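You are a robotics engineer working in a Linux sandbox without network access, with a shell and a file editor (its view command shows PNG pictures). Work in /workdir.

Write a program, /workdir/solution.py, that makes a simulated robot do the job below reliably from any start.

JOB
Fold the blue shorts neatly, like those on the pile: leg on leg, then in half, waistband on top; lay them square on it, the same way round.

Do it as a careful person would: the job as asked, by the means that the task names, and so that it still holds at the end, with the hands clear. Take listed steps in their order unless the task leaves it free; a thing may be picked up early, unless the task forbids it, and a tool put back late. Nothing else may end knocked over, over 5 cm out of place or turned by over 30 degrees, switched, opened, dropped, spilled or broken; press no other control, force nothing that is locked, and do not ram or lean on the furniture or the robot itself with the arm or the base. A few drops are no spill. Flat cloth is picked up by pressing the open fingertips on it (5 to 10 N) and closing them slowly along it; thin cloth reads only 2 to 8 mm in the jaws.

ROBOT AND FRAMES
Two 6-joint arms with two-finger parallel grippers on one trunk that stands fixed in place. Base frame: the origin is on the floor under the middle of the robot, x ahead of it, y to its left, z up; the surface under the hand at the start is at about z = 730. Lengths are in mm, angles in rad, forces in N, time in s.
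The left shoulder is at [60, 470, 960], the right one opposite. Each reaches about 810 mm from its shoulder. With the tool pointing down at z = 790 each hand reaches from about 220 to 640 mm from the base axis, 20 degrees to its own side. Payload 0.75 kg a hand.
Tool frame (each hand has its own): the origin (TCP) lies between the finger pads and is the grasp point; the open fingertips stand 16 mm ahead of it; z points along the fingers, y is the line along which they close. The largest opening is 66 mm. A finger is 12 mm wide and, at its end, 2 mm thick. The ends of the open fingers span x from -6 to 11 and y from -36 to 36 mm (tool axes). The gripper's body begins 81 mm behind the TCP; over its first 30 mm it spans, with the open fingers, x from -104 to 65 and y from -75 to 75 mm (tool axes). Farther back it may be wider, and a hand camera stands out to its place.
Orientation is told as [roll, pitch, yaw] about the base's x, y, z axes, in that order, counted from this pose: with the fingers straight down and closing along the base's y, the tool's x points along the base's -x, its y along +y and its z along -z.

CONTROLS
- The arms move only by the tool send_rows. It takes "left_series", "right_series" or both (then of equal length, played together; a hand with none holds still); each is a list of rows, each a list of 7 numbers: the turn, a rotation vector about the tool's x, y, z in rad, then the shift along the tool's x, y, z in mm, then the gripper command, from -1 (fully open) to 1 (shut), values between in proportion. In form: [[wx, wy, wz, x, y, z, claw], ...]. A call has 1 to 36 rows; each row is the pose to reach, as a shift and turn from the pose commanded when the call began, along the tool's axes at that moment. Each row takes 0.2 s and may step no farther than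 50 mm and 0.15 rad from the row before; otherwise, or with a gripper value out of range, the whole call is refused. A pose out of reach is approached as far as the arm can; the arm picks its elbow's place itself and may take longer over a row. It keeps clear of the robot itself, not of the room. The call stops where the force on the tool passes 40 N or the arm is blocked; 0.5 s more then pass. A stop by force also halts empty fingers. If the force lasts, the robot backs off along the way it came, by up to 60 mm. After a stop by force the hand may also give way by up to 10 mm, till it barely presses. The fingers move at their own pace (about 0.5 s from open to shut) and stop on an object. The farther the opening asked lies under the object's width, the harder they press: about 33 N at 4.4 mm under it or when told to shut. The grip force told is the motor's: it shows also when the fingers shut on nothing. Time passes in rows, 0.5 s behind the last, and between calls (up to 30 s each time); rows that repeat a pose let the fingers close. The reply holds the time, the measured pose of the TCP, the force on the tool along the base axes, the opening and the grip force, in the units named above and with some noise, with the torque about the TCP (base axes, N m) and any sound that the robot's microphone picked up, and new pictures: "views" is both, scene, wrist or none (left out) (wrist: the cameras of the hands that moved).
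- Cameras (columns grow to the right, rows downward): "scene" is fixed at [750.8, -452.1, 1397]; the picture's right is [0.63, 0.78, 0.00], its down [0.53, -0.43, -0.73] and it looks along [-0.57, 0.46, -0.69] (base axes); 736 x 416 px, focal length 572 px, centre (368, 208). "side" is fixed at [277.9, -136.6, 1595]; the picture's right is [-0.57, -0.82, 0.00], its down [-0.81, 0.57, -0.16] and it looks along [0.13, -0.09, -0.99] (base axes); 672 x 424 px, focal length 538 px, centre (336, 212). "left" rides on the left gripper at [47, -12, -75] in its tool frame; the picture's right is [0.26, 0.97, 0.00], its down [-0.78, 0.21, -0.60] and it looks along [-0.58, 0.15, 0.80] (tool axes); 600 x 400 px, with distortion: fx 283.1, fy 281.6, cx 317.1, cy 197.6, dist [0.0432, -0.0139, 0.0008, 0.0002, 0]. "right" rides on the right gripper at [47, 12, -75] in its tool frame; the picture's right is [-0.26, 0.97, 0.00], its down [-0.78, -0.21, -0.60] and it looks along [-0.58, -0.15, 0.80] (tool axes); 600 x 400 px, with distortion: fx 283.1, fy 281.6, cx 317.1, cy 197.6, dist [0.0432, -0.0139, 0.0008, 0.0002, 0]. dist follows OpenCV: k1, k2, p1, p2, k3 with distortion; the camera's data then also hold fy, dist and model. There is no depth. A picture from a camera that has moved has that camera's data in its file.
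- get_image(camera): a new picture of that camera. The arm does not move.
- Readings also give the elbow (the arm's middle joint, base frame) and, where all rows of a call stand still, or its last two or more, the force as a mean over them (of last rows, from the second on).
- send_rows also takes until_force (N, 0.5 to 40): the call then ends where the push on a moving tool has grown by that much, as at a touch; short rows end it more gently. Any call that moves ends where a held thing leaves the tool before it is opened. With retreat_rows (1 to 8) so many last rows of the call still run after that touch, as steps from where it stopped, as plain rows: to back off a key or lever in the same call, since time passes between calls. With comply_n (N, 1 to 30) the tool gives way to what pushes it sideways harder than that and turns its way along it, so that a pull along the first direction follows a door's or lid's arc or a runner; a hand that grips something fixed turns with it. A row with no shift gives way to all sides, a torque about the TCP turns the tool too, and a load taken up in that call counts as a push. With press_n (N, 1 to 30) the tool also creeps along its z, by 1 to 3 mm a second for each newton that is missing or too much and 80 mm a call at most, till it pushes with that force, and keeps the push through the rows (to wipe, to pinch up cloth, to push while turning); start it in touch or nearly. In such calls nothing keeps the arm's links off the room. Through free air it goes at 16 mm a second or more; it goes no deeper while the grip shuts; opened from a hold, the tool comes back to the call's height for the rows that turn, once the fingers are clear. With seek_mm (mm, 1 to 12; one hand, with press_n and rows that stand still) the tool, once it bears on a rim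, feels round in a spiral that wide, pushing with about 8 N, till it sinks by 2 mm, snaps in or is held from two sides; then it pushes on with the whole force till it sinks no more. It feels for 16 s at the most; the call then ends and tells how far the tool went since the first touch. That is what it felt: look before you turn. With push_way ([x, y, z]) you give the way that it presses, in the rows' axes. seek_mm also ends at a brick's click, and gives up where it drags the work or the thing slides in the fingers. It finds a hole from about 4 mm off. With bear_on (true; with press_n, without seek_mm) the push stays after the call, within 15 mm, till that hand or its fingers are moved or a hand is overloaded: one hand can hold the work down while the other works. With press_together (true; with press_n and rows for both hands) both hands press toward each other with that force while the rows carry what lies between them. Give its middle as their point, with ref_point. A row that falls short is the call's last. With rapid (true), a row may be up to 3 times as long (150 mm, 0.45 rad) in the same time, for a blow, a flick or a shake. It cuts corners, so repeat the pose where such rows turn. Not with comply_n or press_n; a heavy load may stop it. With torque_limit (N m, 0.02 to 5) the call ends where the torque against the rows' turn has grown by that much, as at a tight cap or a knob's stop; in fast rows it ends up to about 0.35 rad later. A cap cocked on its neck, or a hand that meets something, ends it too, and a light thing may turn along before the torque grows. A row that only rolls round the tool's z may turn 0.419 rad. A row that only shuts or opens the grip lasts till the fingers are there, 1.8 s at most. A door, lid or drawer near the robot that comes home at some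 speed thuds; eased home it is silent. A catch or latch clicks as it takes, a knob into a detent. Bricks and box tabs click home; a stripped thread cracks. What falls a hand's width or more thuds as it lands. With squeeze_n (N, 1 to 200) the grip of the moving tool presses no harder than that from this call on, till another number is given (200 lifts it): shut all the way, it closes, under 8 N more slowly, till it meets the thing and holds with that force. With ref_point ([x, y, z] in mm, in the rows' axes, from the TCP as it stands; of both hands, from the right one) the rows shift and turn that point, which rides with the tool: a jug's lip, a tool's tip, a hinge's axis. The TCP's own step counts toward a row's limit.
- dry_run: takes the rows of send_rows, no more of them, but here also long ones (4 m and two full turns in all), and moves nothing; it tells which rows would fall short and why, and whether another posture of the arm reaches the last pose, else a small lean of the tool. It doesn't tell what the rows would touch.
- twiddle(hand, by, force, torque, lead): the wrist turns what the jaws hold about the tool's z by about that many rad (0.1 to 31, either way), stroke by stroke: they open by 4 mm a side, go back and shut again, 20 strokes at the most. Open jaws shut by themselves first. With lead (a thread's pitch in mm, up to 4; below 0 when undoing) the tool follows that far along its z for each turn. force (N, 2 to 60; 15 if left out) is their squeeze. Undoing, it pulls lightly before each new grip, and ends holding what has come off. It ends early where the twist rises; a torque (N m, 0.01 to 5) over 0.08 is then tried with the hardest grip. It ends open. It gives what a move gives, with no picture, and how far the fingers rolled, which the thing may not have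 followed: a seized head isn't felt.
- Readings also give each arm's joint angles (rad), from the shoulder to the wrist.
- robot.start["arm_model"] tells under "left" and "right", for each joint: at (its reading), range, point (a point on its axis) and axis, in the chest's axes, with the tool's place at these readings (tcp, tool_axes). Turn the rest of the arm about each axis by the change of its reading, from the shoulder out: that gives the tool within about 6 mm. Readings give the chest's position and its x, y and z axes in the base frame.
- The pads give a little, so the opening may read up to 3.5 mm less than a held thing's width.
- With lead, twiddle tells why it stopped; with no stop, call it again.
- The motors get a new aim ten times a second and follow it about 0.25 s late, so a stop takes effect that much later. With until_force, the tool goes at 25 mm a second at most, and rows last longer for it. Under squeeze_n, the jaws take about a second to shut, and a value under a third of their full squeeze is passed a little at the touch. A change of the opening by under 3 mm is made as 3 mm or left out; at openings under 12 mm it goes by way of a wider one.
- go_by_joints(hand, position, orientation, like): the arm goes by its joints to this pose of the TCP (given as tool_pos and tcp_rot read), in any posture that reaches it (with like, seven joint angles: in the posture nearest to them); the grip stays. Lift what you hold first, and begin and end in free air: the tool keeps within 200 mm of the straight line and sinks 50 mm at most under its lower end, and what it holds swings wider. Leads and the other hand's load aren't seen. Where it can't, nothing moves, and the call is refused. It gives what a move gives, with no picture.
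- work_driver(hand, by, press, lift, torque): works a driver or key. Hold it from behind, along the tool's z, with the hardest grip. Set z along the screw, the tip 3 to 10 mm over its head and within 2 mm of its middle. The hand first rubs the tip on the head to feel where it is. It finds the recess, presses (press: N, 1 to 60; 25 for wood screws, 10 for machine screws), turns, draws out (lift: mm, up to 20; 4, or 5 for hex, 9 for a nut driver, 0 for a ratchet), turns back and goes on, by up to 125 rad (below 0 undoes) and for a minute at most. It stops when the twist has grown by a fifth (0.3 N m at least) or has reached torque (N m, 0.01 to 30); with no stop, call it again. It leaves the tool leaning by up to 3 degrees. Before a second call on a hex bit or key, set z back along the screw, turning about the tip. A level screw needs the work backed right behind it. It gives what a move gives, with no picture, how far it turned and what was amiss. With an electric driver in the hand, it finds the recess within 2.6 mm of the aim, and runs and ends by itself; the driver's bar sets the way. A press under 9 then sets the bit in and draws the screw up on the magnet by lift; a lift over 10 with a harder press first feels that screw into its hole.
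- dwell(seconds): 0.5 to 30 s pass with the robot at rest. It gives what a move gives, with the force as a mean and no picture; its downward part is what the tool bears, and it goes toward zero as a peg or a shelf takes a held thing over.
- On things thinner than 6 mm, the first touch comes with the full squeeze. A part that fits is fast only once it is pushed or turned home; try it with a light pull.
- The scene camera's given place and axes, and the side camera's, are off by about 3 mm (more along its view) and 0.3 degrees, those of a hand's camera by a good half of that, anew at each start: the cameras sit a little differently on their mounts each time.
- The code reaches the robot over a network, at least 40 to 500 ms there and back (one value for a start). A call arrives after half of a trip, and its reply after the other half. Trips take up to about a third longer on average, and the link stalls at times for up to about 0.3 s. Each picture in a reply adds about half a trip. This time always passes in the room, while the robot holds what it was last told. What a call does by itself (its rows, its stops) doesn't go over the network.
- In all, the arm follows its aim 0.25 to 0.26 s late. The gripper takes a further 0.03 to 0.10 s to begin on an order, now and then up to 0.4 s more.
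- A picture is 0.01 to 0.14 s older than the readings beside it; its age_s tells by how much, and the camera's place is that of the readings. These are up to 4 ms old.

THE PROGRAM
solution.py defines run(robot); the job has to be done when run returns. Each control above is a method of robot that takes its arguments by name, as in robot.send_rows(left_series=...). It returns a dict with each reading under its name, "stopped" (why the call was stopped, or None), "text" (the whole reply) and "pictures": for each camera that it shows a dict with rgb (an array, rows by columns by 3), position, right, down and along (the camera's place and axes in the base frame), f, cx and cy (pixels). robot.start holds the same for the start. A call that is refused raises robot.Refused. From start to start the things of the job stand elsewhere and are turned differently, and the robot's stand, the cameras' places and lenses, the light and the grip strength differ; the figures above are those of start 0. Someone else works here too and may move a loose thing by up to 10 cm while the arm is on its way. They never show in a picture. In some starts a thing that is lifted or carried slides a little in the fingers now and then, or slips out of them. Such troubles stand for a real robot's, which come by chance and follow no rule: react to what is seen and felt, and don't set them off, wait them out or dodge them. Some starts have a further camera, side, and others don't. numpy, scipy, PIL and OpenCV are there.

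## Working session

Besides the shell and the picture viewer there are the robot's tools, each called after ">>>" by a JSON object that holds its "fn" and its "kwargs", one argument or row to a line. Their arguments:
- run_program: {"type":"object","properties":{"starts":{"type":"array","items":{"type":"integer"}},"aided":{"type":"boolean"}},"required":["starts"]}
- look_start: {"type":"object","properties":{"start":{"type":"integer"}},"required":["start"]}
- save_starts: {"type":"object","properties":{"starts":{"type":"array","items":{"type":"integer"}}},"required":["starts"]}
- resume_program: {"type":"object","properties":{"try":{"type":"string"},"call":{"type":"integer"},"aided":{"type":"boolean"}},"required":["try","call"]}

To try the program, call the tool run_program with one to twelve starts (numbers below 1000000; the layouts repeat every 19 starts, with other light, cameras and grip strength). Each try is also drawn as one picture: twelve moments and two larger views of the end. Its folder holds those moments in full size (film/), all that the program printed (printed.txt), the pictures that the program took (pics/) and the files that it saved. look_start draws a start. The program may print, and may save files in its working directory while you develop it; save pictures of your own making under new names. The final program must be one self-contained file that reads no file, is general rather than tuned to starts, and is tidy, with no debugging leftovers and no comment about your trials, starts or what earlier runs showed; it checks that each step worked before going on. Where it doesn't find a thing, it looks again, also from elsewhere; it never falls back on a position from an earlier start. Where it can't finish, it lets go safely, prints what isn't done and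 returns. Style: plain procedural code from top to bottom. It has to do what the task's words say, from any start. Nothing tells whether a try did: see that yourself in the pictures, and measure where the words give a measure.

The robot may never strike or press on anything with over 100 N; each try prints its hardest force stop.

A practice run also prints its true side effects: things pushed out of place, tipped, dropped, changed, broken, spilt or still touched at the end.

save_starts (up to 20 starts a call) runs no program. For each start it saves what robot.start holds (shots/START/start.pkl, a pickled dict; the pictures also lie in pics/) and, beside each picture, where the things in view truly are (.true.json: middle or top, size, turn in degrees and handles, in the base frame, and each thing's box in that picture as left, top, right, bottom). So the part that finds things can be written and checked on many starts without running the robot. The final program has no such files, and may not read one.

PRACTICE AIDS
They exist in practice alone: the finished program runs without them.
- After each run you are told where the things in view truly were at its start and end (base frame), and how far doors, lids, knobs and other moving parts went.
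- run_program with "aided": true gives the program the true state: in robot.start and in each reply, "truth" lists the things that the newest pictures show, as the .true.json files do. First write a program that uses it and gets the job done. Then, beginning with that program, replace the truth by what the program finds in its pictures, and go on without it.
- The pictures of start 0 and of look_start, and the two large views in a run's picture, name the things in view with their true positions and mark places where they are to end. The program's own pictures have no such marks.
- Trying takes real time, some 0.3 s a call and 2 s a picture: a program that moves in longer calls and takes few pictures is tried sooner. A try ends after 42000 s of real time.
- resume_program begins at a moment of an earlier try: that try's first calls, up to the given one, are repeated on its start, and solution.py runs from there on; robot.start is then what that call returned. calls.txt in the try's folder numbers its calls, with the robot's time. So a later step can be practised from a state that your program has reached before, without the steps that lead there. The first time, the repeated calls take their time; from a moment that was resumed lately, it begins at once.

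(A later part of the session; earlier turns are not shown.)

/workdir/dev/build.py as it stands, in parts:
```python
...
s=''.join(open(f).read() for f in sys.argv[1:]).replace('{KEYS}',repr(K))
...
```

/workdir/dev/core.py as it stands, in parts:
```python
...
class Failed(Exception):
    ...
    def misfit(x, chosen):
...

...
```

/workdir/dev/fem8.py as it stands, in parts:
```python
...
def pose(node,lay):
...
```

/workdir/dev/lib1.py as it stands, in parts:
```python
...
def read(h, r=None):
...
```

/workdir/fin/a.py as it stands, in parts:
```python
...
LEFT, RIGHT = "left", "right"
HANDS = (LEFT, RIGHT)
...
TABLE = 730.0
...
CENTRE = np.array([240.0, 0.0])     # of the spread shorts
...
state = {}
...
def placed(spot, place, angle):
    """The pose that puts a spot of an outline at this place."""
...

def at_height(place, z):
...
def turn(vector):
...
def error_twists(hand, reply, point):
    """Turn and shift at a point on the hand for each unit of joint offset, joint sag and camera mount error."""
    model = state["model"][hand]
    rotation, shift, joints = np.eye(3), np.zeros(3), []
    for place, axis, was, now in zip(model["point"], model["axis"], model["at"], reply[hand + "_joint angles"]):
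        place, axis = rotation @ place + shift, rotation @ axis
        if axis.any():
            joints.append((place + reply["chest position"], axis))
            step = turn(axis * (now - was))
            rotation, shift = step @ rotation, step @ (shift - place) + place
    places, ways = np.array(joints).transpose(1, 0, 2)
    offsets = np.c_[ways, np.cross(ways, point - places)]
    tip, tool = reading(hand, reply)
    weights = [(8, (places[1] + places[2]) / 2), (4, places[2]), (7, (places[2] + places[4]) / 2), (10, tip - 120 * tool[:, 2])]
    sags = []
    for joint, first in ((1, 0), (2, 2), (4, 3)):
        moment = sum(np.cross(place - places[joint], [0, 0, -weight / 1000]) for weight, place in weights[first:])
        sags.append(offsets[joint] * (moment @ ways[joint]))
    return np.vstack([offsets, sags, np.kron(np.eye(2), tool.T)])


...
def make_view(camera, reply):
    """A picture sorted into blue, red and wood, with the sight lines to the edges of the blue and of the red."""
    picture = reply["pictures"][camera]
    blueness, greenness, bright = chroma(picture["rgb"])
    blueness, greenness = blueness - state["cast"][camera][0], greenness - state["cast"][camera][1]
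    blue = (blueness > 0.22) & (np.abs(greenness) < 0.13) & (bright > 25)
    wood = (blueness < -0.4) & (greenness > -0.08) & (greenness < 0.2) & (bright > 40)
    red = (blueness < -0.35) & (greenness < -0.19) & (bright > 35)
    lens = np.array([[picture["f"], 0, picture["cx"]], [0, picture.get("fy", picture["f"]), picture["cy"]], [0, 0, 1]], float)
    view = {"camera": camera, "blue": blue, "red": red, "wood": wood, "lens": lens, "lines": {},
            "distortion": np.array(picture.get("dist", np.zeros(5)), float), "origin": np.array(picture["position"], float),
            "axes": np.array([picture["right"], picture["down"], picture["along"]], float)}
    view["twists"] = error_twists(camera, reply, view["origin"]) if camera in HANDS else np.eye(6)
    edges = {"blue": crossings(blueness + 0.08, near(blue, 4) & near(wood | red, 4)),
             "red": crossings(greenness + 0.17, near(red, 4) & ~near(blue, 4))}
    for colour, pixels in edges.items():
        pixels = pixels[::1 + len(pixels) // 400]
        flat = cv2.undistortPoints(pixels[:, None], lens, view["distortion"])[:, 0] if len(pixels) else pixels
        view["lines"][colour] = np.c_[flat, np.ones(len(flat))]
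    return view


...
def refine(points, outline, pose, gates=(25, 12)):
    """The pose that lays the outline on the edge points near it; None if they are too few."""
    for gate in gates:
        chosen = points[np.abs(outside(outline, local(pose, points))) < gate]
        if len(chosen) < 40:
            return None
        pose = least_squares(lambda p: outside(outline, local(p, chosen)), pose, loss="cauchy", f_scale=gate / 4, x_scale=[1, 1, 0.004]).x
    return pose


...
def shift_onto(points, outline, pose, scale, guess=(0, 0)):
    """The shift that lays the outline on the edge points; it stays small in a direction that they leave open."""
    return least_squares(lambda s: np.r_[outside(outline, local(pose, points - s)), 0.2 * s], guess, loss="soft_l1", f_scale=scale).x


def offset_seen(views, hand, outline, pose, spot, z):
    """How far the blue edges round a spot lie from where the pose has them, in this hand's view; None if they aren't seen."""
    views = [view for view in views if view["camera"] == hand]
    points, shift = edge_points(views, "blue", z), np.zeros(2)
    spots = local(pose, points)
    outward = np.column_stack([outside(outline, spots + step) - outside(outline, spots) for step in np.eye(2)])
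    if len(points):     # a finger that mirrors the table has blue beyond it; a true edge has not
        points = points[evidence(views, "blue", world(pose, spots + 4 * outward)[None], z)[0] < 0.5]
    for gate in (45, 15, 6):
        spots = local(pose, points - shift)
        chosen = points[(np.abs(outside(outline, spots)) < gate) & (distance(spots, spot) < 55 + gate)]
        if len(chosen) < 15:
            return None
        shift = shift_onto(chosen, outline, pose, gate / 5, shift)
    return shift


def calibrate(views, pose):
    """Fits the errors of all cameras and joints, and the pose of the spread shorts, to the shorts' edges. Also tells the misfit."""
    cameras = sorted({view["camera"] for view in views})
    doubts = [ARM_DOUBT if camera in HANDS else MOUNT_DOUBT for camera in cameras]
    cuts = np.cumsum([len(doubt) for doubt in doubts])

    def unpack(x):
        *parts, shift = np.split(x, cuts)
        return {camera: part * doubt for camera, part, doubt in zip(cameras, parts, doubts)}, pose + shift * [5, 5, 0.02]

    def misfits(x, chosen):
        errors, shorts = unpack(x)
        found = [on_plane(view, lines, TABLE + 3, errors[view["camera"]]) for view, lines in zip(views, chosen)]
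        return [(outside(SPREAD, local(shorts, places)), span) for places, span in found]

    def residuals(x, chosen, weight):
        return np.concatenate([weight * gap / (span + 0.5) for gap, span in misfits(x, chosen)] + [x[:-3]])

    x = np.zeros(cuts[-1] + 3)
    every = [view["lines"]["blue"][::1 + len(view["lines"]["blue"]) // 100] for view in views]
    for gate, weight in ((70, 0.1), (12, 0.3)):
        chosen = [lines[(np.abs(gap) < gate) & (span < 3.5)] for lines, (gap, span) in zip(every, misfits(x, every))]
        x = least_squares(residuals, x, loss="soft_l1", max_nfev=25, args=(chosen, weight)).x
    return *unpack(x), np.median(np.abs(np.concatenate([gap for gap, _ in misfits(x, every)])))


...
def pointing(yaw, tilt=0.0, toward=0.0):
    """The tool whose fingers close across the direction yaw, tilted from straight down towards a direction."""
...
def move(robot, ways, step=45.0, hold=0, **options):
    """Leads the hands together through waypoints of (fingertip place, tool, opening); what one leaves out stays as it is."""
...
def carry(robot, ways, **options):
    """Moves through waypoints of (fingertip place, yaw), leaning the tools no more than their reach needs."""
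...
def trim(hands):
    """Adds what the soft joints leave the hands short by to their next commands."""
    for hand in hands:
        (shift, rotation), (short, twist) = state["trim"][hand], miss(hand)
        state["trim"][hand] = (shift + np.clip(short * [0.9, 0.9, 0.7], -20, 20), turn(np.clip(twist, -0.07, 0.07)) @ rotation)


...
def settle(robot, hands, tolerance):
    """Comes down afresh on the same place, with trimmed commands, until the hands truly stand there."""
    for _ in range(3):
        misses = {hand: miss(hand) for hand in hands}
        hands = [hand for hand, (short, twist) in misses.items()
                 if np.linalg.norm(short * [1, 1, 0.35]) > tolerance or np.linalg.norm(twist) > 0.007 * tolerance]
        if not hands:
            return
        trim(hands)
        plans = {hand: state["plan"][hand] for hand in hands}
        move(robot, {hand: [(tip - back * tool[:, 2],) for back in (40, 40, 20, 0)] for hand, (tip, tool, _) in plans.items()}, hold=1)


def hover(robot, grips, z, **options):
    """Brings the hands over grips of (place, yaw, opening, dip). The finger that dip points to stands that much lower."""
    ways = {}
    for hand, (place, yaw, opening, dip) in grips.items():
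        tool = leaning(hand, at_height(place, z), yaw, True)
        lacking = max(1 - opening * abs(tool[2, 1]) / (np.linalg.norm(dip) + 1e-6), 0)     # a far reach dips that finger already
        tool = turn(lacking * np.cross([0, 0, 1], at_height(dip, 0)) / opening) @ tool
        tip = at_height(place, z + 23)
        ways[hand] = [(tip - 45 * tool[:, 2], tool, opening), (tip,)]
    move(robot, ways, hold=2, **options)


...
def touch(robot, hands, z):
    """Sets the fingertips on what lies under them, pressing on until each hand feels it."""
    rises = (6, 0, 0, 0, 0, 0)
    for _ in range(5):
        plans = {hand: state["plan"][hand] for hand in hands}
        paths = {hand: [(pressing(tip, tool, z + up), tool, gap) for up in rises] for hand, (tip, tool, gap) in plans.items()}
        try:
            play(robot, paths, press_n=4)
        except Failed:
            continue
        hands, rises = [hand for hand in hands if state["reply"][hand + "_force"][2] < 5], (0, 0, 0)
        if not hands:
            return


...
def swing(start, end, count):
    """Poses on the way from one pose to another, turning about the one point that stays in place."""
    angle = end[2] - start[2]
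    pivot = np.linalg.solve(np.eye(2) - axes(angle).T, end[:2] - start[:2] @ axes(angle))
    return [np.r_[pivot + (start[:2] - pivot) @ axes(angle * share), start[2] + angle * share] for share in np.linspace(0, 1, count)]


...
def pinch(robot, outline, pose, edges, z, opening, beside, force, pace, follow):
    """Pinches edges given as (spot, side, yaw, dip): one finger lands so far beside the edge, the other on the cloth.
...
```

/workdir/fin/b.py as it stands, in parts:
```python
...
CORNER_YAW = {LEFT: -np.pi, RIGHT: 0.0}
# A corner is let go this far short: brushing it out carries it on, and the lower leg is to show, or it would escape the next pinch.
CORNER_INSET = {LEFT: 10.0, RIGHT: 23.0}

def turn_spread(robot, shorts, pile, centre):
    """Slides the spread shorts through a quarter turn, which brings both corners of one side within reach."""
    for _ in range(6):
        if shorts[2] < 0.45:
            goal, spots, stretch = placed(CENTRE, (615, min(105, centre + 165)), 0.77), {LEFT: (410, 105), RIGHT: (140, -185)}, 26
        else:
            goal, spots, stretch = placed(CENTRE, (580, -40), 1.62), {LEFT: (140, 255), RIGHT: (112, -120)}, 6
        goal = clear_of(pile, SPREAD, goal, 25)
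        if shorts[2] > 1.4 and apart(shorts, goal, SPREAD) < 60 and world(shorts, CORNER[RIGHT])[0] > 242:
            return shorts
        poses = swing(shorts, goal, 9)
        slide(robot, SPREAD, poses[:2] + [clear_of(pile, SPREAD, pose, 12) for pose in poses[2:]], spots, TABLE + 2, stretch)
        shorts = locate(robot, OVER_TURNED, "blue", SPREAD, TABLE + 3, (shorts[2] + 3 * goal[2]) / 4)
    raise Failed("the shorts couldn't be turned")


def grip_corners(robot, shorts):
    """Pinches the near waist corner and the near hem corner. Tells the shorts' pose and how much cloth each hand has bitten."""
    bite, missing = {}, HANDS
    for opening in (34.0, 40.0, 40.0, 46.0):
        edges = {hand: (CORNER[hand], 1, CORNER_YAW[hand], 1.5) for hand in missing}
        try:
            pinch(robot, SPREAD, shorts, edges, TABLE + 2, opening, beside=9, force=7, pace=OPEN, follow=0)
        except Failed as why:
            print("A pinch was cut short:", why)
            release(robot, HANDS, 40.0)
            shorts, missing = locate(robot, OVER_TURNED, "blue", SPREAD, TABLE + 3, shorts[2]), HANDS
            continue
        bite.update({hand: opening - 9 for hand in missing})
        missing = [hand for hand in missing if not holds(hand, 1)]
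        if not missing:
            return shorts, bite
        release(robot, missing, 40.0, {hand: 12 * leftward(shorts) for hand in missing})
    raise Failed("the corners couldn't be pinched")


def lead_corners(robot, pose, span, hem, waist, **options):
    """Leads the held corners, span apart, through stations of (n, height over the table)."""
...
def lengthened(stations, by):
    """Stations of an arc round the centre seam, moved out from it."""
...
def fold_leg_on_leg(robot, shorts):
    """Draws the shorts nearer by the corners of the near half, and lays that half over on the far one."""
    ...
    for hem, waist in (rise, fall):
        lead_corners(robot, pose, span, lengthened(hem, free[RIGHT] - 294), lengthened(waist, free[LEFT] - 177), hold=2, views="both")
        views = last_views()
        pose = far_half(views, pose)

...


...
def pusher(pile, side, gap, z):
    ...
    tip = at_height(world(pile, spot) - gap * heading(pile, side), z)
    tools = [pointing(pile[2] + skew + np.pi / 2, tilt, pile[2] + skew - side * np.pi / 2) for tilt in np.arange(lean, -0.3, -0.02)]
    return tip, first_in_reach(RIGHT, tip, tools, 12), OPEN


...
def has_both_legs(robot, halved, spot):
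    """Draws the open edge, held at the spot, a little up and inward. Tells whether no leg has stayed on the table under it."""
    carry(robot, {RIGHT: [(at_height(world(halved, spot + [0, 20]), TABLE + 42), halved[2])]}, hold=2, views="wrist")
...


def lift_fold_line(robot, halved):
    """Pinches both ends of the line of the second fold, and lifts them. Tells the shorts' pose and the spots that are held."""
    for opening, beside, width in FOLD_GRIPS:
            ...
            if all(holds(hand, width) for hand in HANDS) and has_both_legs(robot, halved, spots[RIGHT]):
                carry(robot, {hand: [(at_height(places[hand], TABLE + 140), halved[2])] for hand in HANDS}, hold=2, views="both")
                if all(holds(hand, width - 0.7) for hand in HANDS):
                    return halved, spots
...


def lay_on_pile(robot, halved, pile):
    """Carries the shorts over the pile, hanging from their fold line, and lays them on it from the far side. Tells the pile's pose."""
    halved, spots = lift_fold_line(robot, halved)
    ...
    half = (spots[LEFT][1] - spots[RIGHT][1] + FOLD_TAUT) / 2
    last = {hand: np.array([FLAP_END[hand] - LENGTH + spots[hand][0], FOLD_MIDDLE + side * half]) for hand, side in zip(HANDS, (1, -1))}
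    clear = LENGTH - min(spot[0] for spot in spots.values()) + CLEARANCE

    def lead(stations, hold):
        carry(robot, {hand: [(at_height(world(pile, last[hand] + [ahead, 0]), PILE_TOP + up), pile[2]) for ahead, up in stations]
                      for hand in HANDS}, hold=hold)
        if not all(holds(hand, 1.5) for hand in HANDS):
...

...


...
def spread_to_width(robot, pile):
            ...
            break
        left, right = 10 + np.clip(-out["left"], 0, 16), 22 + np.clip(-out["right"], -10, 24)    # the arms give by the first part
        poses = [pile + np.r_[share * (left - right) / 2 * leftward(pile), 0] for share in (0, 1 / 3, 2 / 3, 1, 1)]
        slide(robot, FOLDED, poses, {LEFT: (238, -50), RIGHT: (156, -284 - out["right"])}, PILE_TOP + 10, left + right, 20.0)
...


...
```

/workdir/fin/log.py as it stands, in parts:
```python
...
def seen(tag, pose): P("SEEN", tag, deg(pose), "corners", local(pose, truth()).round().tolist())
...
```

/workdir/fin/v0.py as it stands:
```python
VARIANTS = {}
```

```bash
cd /workdir; python - <<'E'
a=open('fin/a.py').read(); b=open('fin/b.py').read()
def rep(s,x,y):
    assert s.count(x)==1,x
    return s.replace(x,y)
a=rep(a,'''    weights = [(8, (places[1] + places[2]) / 2), (4, places[2]), (7, (places[2] + places[4]) / 2), (10, tip - 120 * tool[:, 2])]
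''','''    weights = [(8, (places[1] + places[2]) / 2), (4, places[2]),                 # upper arm, elbow
               (7, (places[2] + places[4]) / 2), (10, tip - 120 * tool[:, 2])]   # forearm, hand
''')
a=rep(a,'''    lens = np.array([[picture["f"], 0, picture["cx"]], [0, picture.get("fy", picture["f"]), picture["cy"]], [0, 0, 1]], float)
''','''    fx, fy = picture["f"], picture.get("fy", picture["f"])
    lens = np.array([[fx, 0, picture["cx"]], [0, fy, picture["cy"]], [0, 0, 1]], float)
''')
a=rep(a,'''pose, loss="cauchy", f_scale=gate / 4, x_scale=[1, 1, 0.004]).x''','''pose,
                             loss="cauchy", f_scale=gate / 4, x_scale=[1, 1, 0.004]).x''')
a=rep(a,'''0.2 * s], guess, loss="soft_l1", f_scale=scale).x''','''0.2 * s], guess,
                         loss="soft_l1", f_scale=scale).x''')
a=rep(a,'''"""How far the blue edges round a spot lie from where the pose has them, in this hand's view; None if they aren't seen."""''',
 '''"""How far the blue edges round a spot lie from where the pose has them, in this hand's view; None if unseen."""''')
a=rep(a,'''"""Fits the errors of all cameras and joints, and the pose of the spread shorts, to the shorts' edges. Also tells the misfit."""''',
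 '''"""Fits the errors of cameras and joints, and the spread shorts' pose, to the shorts' edges. Also tells the misfit."""''')
a=rep(a,'''        state["trim"][hand] = (shift + np.clip(short * [0.9, 0.9, 0.7], -20, 20), turn(np.clip(twist, -0.07, 0.07)) @ rotation)
''','''        short, twist = np.clip(short * [0.9, 0.9, 0.7], -20, 20), np.clip(twist, -0.07, 0.07)
        state["trim"][hand] = (shift + short, turn(twist) @ rotation)
''')
a=rep(a,'''        move(robot, {hand: [(tip - back * tool[:, 2],) for back in (40, 40, 20, 0)] for hand, (tip, tool, _) in plans.items()}, hold=1)
''','''        ways = {hand: [(tip - back * tool[:, 2],) for back in (40, 40, 20, 0)] for hand, (tip, tool, _) in plans.items()}
        move(robot, ways, hold=1)
''')
a=rep(a,'''        lacking = max(1 - opening * abs(tool[2, 1]) / (np.linalg.norm(dip) + 1e-6), 0)     # a far reach dips that finger already
''','''        lacking = max(1 - opening * abs(tool[2, 1]) / (np.linalg.norm(dip) + 1e-6), 0)     # leaning may dip it already
''')
a=rep(a,'''for up in rises] for hand, (tip, tool, gap) in plans.items()}''','''for up in rises]
                 for hand, (tip, tool, gap) in plans.items()}''')
a=rep(a,'''start[2] + angle * share] for share in np.linspace(0, 1, count)]''','''start[2] + angle * share]
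            for share in np.linspace(0, 1, count)]''')
b=rep(b,'''# A corner is let go this far short: brushing it out carries it on, and the lower leg is to show, or it would escape the next pinch.
''','''# A corner is let go this far short: brushing it out carries it on, and the lower leg is to show a little,
# or it would escape the next pinch.
''')
b=rep(b,'''            goal, spots, stretch = placed(CENTRE, (615, min(105, centre + 165)), 0.77), {LEFT: (410, 105), RIGHT: (140, -185)}, 26
        else:
            goal, spots, stretch = placed(CENTRE, (580, -40), 1.62), {LEFT: (140, 255), RIGHT: (112, -120)}, 6
''','''            goal = placed(CENTRE, (615, min(105, centre + 165)), 0.77)
            spots, stretch = {LEFT: (410, 105), RIGHT: (140, -185)}, 26
        else:
            goal = placed(CENTRE, (580, -40), 1.62)
            spots, stretch = {LEFT: (140, 255), RIGHT: (112, -120)}, 6
''')
b=rep(b,'''"""Pinches the near waist corner and the near hem corner. Tells the shorts' pose and how much cloth each hand has bitten."""''',
 '''"""Pinches the near corners of waist and hem. Tells the shorts' pose and how much cloth each hand has bitten."""''')
b=rep(b,'''        lead_corners(robot, pose, span, lengthened(hem, free[RIGHT] - 294), lengthened(waist, free[LEFT] - 177), hold=2, views="both")
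''','''        hem, waist = lengthened(hem, free[RIGHT] - 294), lengthened(waist, free[LEFT] - 177)
        lead_corners(robot, pose, span, hem, waist, hold=2, views="both")
''')
b=rep(b,'''    tools = [pointing(pile[2] + skew + np.pi / 2, tilt, pile[2] + skew - side * np.pi / 2) for tilt in np.arange(lean, -0.3, -0.02)]
''','''    angle = pile[2] + skew
    tools = [pointing(angle + np.pi / 2, tilt, angle - side * np.pi / 2) for tilt in np.arange(lean, -0.3, -0.02)]
''')
b=rep(b,'''"""Draws the open edge, held at the spot, a little up and inward. Tells whether no leg has stayed on the table under it."""''',
 '''"""Draws the open edge, held at the spot, a little up and inward. Tells whether no leg has stayed on the table."""''')
b=rep(b,'''"""Pinches both ends of the line of the second fold, and lifts them. Tells the shorts' pose and the spots that are held."""''',
 '''"""Pinches both ends of the line of the second fold, and lifts them. Tells the shorts' pose and the spots held."""''')
b=rep(b,'''                carry(robot, {hand: [(at_height(places[hand], TABLE + 140), halved[2])] for hand in HANDS}, hold=2, views="both")
''','''                ways = {hand: [(at_height(places[hand], TABLE + 140), halved[2])] for hand in HANDS}
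                carry(robot, ways, hold=2, views="both")
''')
b=rep(b,'''"""Carries the shorts over the pile, hanging from their fold line, and lays them on it from the far side. Tells the pile's pose."""''',
 '''"""Carries the shorts by their fold line over the pile and lays them on it from the far side. Tells the pile's pose."""''')
b=rep(b,'''FOLD_MIDDLE + side * half]) for hand, side in zip(HANDS, (1, -1))}''','''FOLD_MIDDLE + side * half])
            for hand, side in zip(HANDS, (1, -1))}''')
b=rep(b,'''PILE_TOP + up), pile[2]) for ahead, up in stations]
                      for hand in HANDS}, hold=hold)''','''PILE_TOP + up), pile[2])
                             for ahead, up in stations] for hand in HANDS}, hold=hold)''')
b=rep(b,'''        left, right = 10 + np.clip(-out["left"], 0, 16), 22 + np.clip(-out["right"], -10, 24)    # the arms give by the first part
''','''        left = 10 + np.clip(-out["left"], 0, 16)        # the soft arms use up the first part of a stroke
        right = 22 + np.clip(-out["right"], -10, 24)
''')
open('fin/a.py','w').write(a); open('fin/b.py','w').write(b)
E
python dev/build.py fin/a.py fin/b.py fin/log.py fin/v0.py; python fin/mock.py 0 1 7 15; python dev/build.py fin/a.py fin/b.py; awk 'length>125' solution.py; grep -n "open(\|pickle\|truth\|import" solution.py; sed -n 700,716p solution.py; tail -5 solution.py; cp solution.py fin/final_044.py
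```

```text
0 ok 230 90
1 ok 226 90
7 ok 228 90
15 ok 228 90
12:import cv2
13:import numpy as np
14:from scipy.optimize import least_squares
15:from scipy.spatial.transform import Rotation
    out = {hand: side * leftward(pose) for hand, (_, side, _, _) in edges.items()}
    hover(robot, {hand: (world(pose, spot) - (opening / 2 - beside) * out[hand], pose[2] + yaw, opening, dip * out[hand])
                  for hand, (spot, _, yaw, dip) in edges.items()}, z, views="wrist")
    views = last_views()
    for hand, (spot, _, _, _) in edges.items():
        offset = offset_seen(views, hand, outline, pose, spot, z)
        if offset is None:
            raise Failed(f"the edge to be pinched isn't under the {hand} hand")
        if follow:
            offset = -outside(outline, local(pose, [world(pose, spot) - offset]))[0] * out[hand]
        retarget(hand, at_height(offset, 0))
    settle(robot, edges, 2.5)
    touch(robot, list(edges), z)
    shut(robot, {hand: -follow * opening * out[hand] for hand in edges}, force, pace)


# ---------------------------------------------------------------- leg on leg
        try:
            return_pile(robot, pile, home, top)
        except Failed as why:
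            print("The pile isn't put back:", why)
            let_go(robot)
```

```bash
cd /workdir && wc -l solution.py && cmp solution.py fin/final_044.py && echo same && ls && cat solution.py | head -300
```

```text
1099 solution.py
same
dev
fin
pics
runs
shots
solution.py
start0
"""Folds the blue shorts like those on the pile and lays them square on it.

1. The arms and cameras are calibrated on the outline of the spread shorts.
2. The shorts are slid through a quarter turn, folded leg on leg, and slid back.
3. Only the right hand reaches the pile, so the pile is pushed up beside the shorts.
4. Both hands lift the shorts by the line of the second fold and lay them on the pile, waistband on top.
5. The pile is pushed back to where it stood.

A pose on the table is (x, y, angle). Outlines and spots on the shorts are (u, n): u runs from the hems towards the waist
(on folded shorts from the cross fold), n to the left of the centre seam. A tool is the matrix of the hand's axes.
"""
import cv2
import numpy as np
from scipy.optimize import least_squares
from scipy.spatial.transform import Rotation

LEFT, RIGHT = "left", "right"
HANDS = (LEFT, RIGHT)
SHOULDER = {LEFT: np.array([60.0, 470.0, 960.0]), RIGHT: np.array([60.0, -470.0, 960.0])}
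FINGERS_DOWN = np.diag([-1.0, 1.0, -1.0])
TIP = 16.0                      # fingertips ahead of the TCP
OPEN = 66.0

TABLE = 730.0
PILE_TOP = TABLE + 32
PILE_EDGE = TABLE + 19          # the level at which the pile's outline is seen
PACKET_EDGE = PILE_TOP + 12     # the same for the folded blue shorts on it

SIDE = np.array([(187, 0), (183, 8), (172, 15), (150, 19), (0, 35), (0, 318), (165, 303), (177, 298), (188, 287), (210, 286),
                 (250, 279), (300, 265), (350, 246), (400, 223), (440, 198), (483, 198), (478, 160), (478, 0)], float)
SPREAD = np.vstack([SIDE, SIDE[-2:0:-1] * [1, -1]])
HALVED = SIDE[::-1] * [1, -1]
FOLDED = np.array([(2, -9), (280, -4), (279, -201), (240, -202), (204, -222), (204, -297), (191, -298), (191, -311),
                   (60, -301), (3, -286)], float)
LENGTH = 480.0                  # from the hems to the waist
CENTRE = np.array([240.0, 0.0])     # of the spread shorts
MIDDLE = np.array([139.0, -158.5])  # of folded shorts

MAP_X, MAP_Y, CELL = (-50.0, 1050.0), (-950.0, 600.0), 5.0
ARM_DOUBT = np.r_[[0.03] * 6, [0.003] * 3, [0.003] * 3, [1.5] * 3]   # joint offsets, joint sag, the camera's turn and shift
MOUNT_DOUBT = np.r_[[0.005] * 3, [3.0] * 3]                          # a fixed camera's turn and shift

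# The last reply, each camera's errors and colour cast, and for each hand its plan (where it is meant to be),
# its aim (what it was told) and its trim (the difference).
state = {}


class Failed(Exception):
    """A step could not be done."""


# ---------------------------------------------------------------- geometry

def unit(angle):
    return np.array([np.cos(angle), np.sin(angle)])


def axes(angle):
    return np.array([unit(angle), unit(angle + np.pi / 2)])


def world(pose, spots):
    return pose[:2] + np.asarray(spots, float) @ axes(pose[2])


def local(pose, places):
    return (np.asarray(places, float) - pose[:2]) @ axes(pose[2]).T


def leftward(pose):
    return unit(pose[2] + np.pi / 2)


def placed(spot, place, angle):
    """The pose that puts a spot of an outline at this place."""
    return np.r_[np.asarray(place, float) - np.asarray(spot, float) @ axes(angle), angle]


def at_height(place, z):
    return np.array([place[0], place[1], z], float)


def distance(place, other):
    return np.linalg.norm(np.subtract(place, other), axis=-1)


def apart(pose, other, spots):
    """How far the spots lie apart at most between two poses."""
    return distance(world(pose, spots), world(other, spots)).max()


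def turn(vector):
    return Rotation.from_rotvec(vector).as_matrix()


def turn_vector(matrix):
    return Rotation.from_matrix(matrix).as_rotvec()


def grid(xs, ys):
    return np.stack(np.meshgrid(xs, ys, indexing="ij"), -1)


def outside(outline, spots):
    """The distance of the spots from an outline, negative inside it."""
    edge = np.roll(outline, -1, 0) - outline
    offset = spots[:, None] - outline
    rest = offset - np.clip((offset * edge).sum(2) / (edge * edge).sum(1), 0, 1)[..., None] * edge
    gap = np.hypot(rest[..., 0], rest[..., 1]).min(1)
    with np.errstate(divide="ignore", invalid="ignore"):
        share = offset[..., 1] / edge[:, 1]
        crossed = (share >= 0) & (share < 1) & (offset[..., 0] < share * edge[:, 0])
    return np.where(crossed.sum(1) % 2, -gap, gap)


# ---------------------------------------------------------------- where the hands truly are

def reading(hand, reply):
    """The fingertips' place and the tool, as the motors tell them."""
    tool = Rotation.from_euler("xyz", reply[hand + "_tcp_rot"]).as_matrix() @ FINGERS_DOWN
    return np.array(reply[hand + "_tool_pos"]) + TIP * tool[:, 2], tool


def error_twists(hand, reply, point):
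    """Turn and shift at a point on the hand for each unit of joint offset, joint sag and camera mount error."""
    model = state["model"][hand]
    rotation, shift, joints = np.eye(3), np.zeros(3), []
    for place, axis, was, now in zip(model["point"], model["axis"], model["at"], reply[hand + "_joint angles"]):
        place, axis = rotation @ place + shift, rotation @ axis
        if axis.any():
            joints.append((place + reply["chest position"], axis))
            step = turn(axis * (now - was))
            rotation, shift = step @ rotation, step @ (shift - place) + place
    places, ways = np.array(joints).transpose(1, 0, 2)
    offsets = np.c_[ways, np.cross(ways, point - places)]
    tip, tool = reading(hand, reply)
    weights = [(8, (places[1] + places[2]) / 2), (4, places[2]),                 # upper arm, elbow
               (7, (places[2] + places[4]) / 2), (10, tip - 120 * tool[:, 2])]   # forearm, hand
    sags = []
    for joint, first in ((1, 0), (2, 2), (4, 3)):
        moment = sum(np.cross(place - places[joint], [0, 0, -weight / 1000]) for weight, place in weights[first:])
        sags.append(offsets[joint] * (moment @ ways[joint]))
    return np.vstack([offsets, sags, np.kron(np.eye(2), tool.T)])


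def where(hand):
    """The fingertips' true place and the true tool."""
    tip, tool = reading(hand, state["reply"])
    twist = state["error"][hand][:9] @ error_twists(hand, state["reply"], tip)[:9]
    return tip + twist[3:], turn(twist[:3]) @ tool


def holds(hand, width):
    """Whether the shut fingers have cloth of at least this thickness between them."""
    return state["plan"][hand][2] == 0 and state["reply"][hand + "_grip_width"] >= width


# ---------------------------------------------------------------- pictures

def chroma(rgb):
    """Blueness, greenness and brightness of each pixel."""
    log = np.log(cv2.GaussianBlur(rgb.astype(np.float32), (0, 0), 0.9) + 4)
    return log[..., 2] - log[..., 0], log[..., 1] - (log[..., 0] + log[..., 2]) / 2, np.exp(log.max(2))


def colour_cast(pictures):
    """A camera's cast: the shift that brings its commonest hues onto denim blue, wood and grey."""
    blueness, greenness, bright = np.hstack([np.array(chroma(picture["rgb"])).reshape(3, -1) for picture in pictures])
    hues, shifts = np.arange(-1.5, 1.5, 0.02), np.arange(-0.45, 0.46, 0.02)
    counts = np.sqrt(np.convolve(np.histogram(blueness[bright > 50], len(hues), (-1.51, 1.49))[0], np.hanning(11), "same"))
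    scores = sum(share * np.interp(shifts + hue, hues, counts) for hue, share in ((0.5, 1), (-0.71, 1), (-0.02, 0.5)))
    shift = shifts[scores.argmax()]
    blue = (np.abs(blueness - shift - 0.5) < 0.15) & (bright > 50)
    return shift, np.median(greenness[blue]) + 0.03 if blue.sum() > 500 else 0.0


def near(mask, radius):
    solid = cv2.morphologyEx(mask.astype(np.uint8), cv2.MORPH_OPEN, np.ones((3, 3), np.uint8))
    return cv2.dilate(solid, cv2.getStructuringElement(cv2.MORPH_ELLIPSE, (2 * radius + 1,) * 2)) > 0


def crossings(field, allowed):
    """Sub-pixel places where the field changes its sign."""
    found = []
    for down, right in ((1, 0), (0, 1)):
        here, there = field[:-1, :-1], field[down:field.shape[0] - 1 + down, right:field.shape[1] - 1 + right]
        rows, columns = np.nonzero((here * there < 0) & allowed[:-1, :-1])
        share = here[rows, columns] / (here[rows, columns] - there[rows, columns])
        found.append(np.c_[columns + share * right, rows + share * down])
    return np.vstack(found)


def make_view(camera, reply):
    """A picture sorted into blue, red and wood, with the sight lines to the edges of the blue and of the red."""
    picture = reply["pictures"][camera]
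    blueness, greenness, bright = chroma(picture["rgb"])
    blueness, greenness = blueness - state["cast"][camera][0], greenness - state["cast"][camera][1]
    blue = (blueness > 0.22) & (np.abs(greenness) < 0.13) & (bright > 25)
    wood = (blueness < -0.4) & (greenness > -0.08) & (greenness < 0.2) & (bright > 40)
    red = (blueness < -0.35) & (greenness < -0.19) & (bright > 35)
    fx, fy = picture["f"], picture.get("fy", picture["f"])
    lens = np.array([[fx, 0, picture["cx"]], [0, fy, picture["cy"]], [0, 0, 1]], float)
    view = {"camera": camera, "blue": blue, "red": red, "wood": wood, "lens": lens, "lines": {},
            "distortion": np.array(picture.get("dist", np.zeros(5)), float), "origin": np.array(picture["position"], float),
            "axes": np.array([picture["right"], picture["down"], picture["along"]], float)}
    view["twists"] = error_twists(camera, reply, view["origin"]) if camera in HANDS else np.eye(6)
    edges = {"blue": crossings(blueness + 0.08, near(blue, 4) & near(wood | red, 4)),
             "red": crossings(greenness + 0.17, near(red, 4) & ~near(blue, 4))}
    for colour, pixels in edges.items():
        pixels = pixels[::1 + len(pixels) // 400]
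        flat = cv2.undistortPoints(pixels[:, None], lens, view["distortion"])[:, 0] if len(pixels) else pixels
        view["lines"][colour] = np.c_[flat, np.ones(len(flat))]
    return view


def camera_pose(view, error=None):
    twist = (state["error"][view["camera"]] if error is None else error) @ view["twists"]
    return view["origin"] + twist[3:], view["axes"] @ turn(twist[:3]).T


def on_plane(view, lines, z, error=None):
    """Where sight lines meet the level z, and how many millimetres a pixel spans there."""
    origin, frame = camera_pose(view, error)
    ways = lines @ frame
    length = (z - origin[2]) / np.minimum(ways[:, 2], -1e-3)
    return origin[:2] + length[:, None] * ways[:, :2], length * np.linalg.norm(ways, axis=1) / view["lens"][0, 0]


def sample(view, image, places, z):
    """What an image of this view shows at places on the level z; 0 outside the picture."""
    origin, frame = camera_pose(view)
    seen = (places - origin[:2]) @ frame[:, :2].T + (z - origin[2]) * frame[:, 2]
    flat = seen[..., :2] / np.maximum(seen[..., 2:], 1e-3)
    radius = np.minimum((flat ** 2).sum(-1, keepdims=True), 3)
    bent = flat * (1 + view["distortion"][0] * radius + view["distortion"][1] * radius ** 2)
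    pixels = bent * np.diag(view["lens"])[:2] + view["lens"][:2, 2]
    return cv2.remap(image.astype(np.float32), np.clip(pixels, -9, 9999).astype(np.float32), None, cv2.INTER_LINEAR)


def evidence(views, colour, places, z):
    """From 1 where the views show the colour to -1 where they show what lies under it; 0 where nothing is seen."""
    total = 0
    for view in views:
        under = view["wood"] | view["red"] if colour == "blue" else view["wood"]
        total = total + sample(view, view[colour] * 1.0 - under, places, z)
    return np.clip(total, -1, 1)


def edge_points(views, colour, z):
    found = [on_plane(view, view["lines"][colour], z) for view in views]
    return np.vstack([places[span < 3.5] for places, span in found])


# ---------------------------------------------------------------- finding outlines

def search(views, colour, outline, z, angle):
    """The rough pose, turned by about this angle, at which the outline best encloses the colour; None if there is none."""
    seen = evidence(views, colour, grid(np.arange(*MAP_X, CELL), np.arange(*MAP_Y, CELL)), z).astype(np.float32)
    best_score, best = 0.5, None
    for tried in angle + np.arange(-0.6, 0.61, 0.04):
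        corners = outline @ axes(tried)
        low = corners.min(0) - 30
        inner = np.zeros(((corners.max(0) + 30 - low) / CELL).astype(int), np.uint8)
        cv2.fillPoly(inner, [np.round((corners - low)[:, ::-1] / CELL).astype(np.int32)], 1)
        pattern = 2 * inner.astype(np.float32) - cv2.dilate(inner, np.ones((11, 11), np.uint8))
        scores = cv2.matchTemplate(seen, pattern, cv2.TM_CCORR) / inner.sum()
        cell = np.unravel_index(scores.argmax(), scores.shape)
        if scores[cell] > best_score:
            best_score, best = scores[cell], np.r_[[MAP_X[0], MAP_Y[0]] + CELL * np.array(cell) - low, tried]
    return best


def refine(points, outline, pose, gates=(25, 12)):
    """The pose that lays the outline on the edge points near it; None if they are too few."""
    for gate in gates:
        chosen = points[np.abs(outside(outline, local(pose, points))) < gate]
        if len(chosen) < 40:
            return None
        pose = least_squares(lambda p: outside(outline, local(p, chosen)), pose,
                             loss="cauchy", f_scale=gate / 4, x_scale=[1, 1, 0.004]).x
    return pose


def find(views, colour, outline, z, angle):
    rough = search(views, colour, outline, z, angle)
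    return None if rough is None else refine(edge_points(views, colour, z), outline, rough)


def mismatch(views, colour, outline, pose, z):
    """The share of what is seen along the outline that has the wrong colour for this pose."""
    spots = grid(np.arange(-80.0, 570, 10), np.arange(-400.0, 410, 10))
    gap = outside(outline, spots.reshape(-1, 2)).reshape(spots.shape[:2])
    seen = evidence(views, colour, world(pose, spots), z) * np.sign(gap) * (np.abs(gap) > 20) * (np.abs(gap) < 80)
    return (seen > 0.5).sum() / ((np.abs(seen) > 0.5).sum() + 50)


def shift_onto(points, outline, pose, scale, guess=(0, 0)):
    """The shift that lays the outline on the edge points; it stays small in a direction that they leave open."""
    return least_squares(lambda s: np.r_[outside(outline, local(pose, points - s)), 0.2 * s], guess,
                         loss="soft_l1", f_scale=scale).x
```

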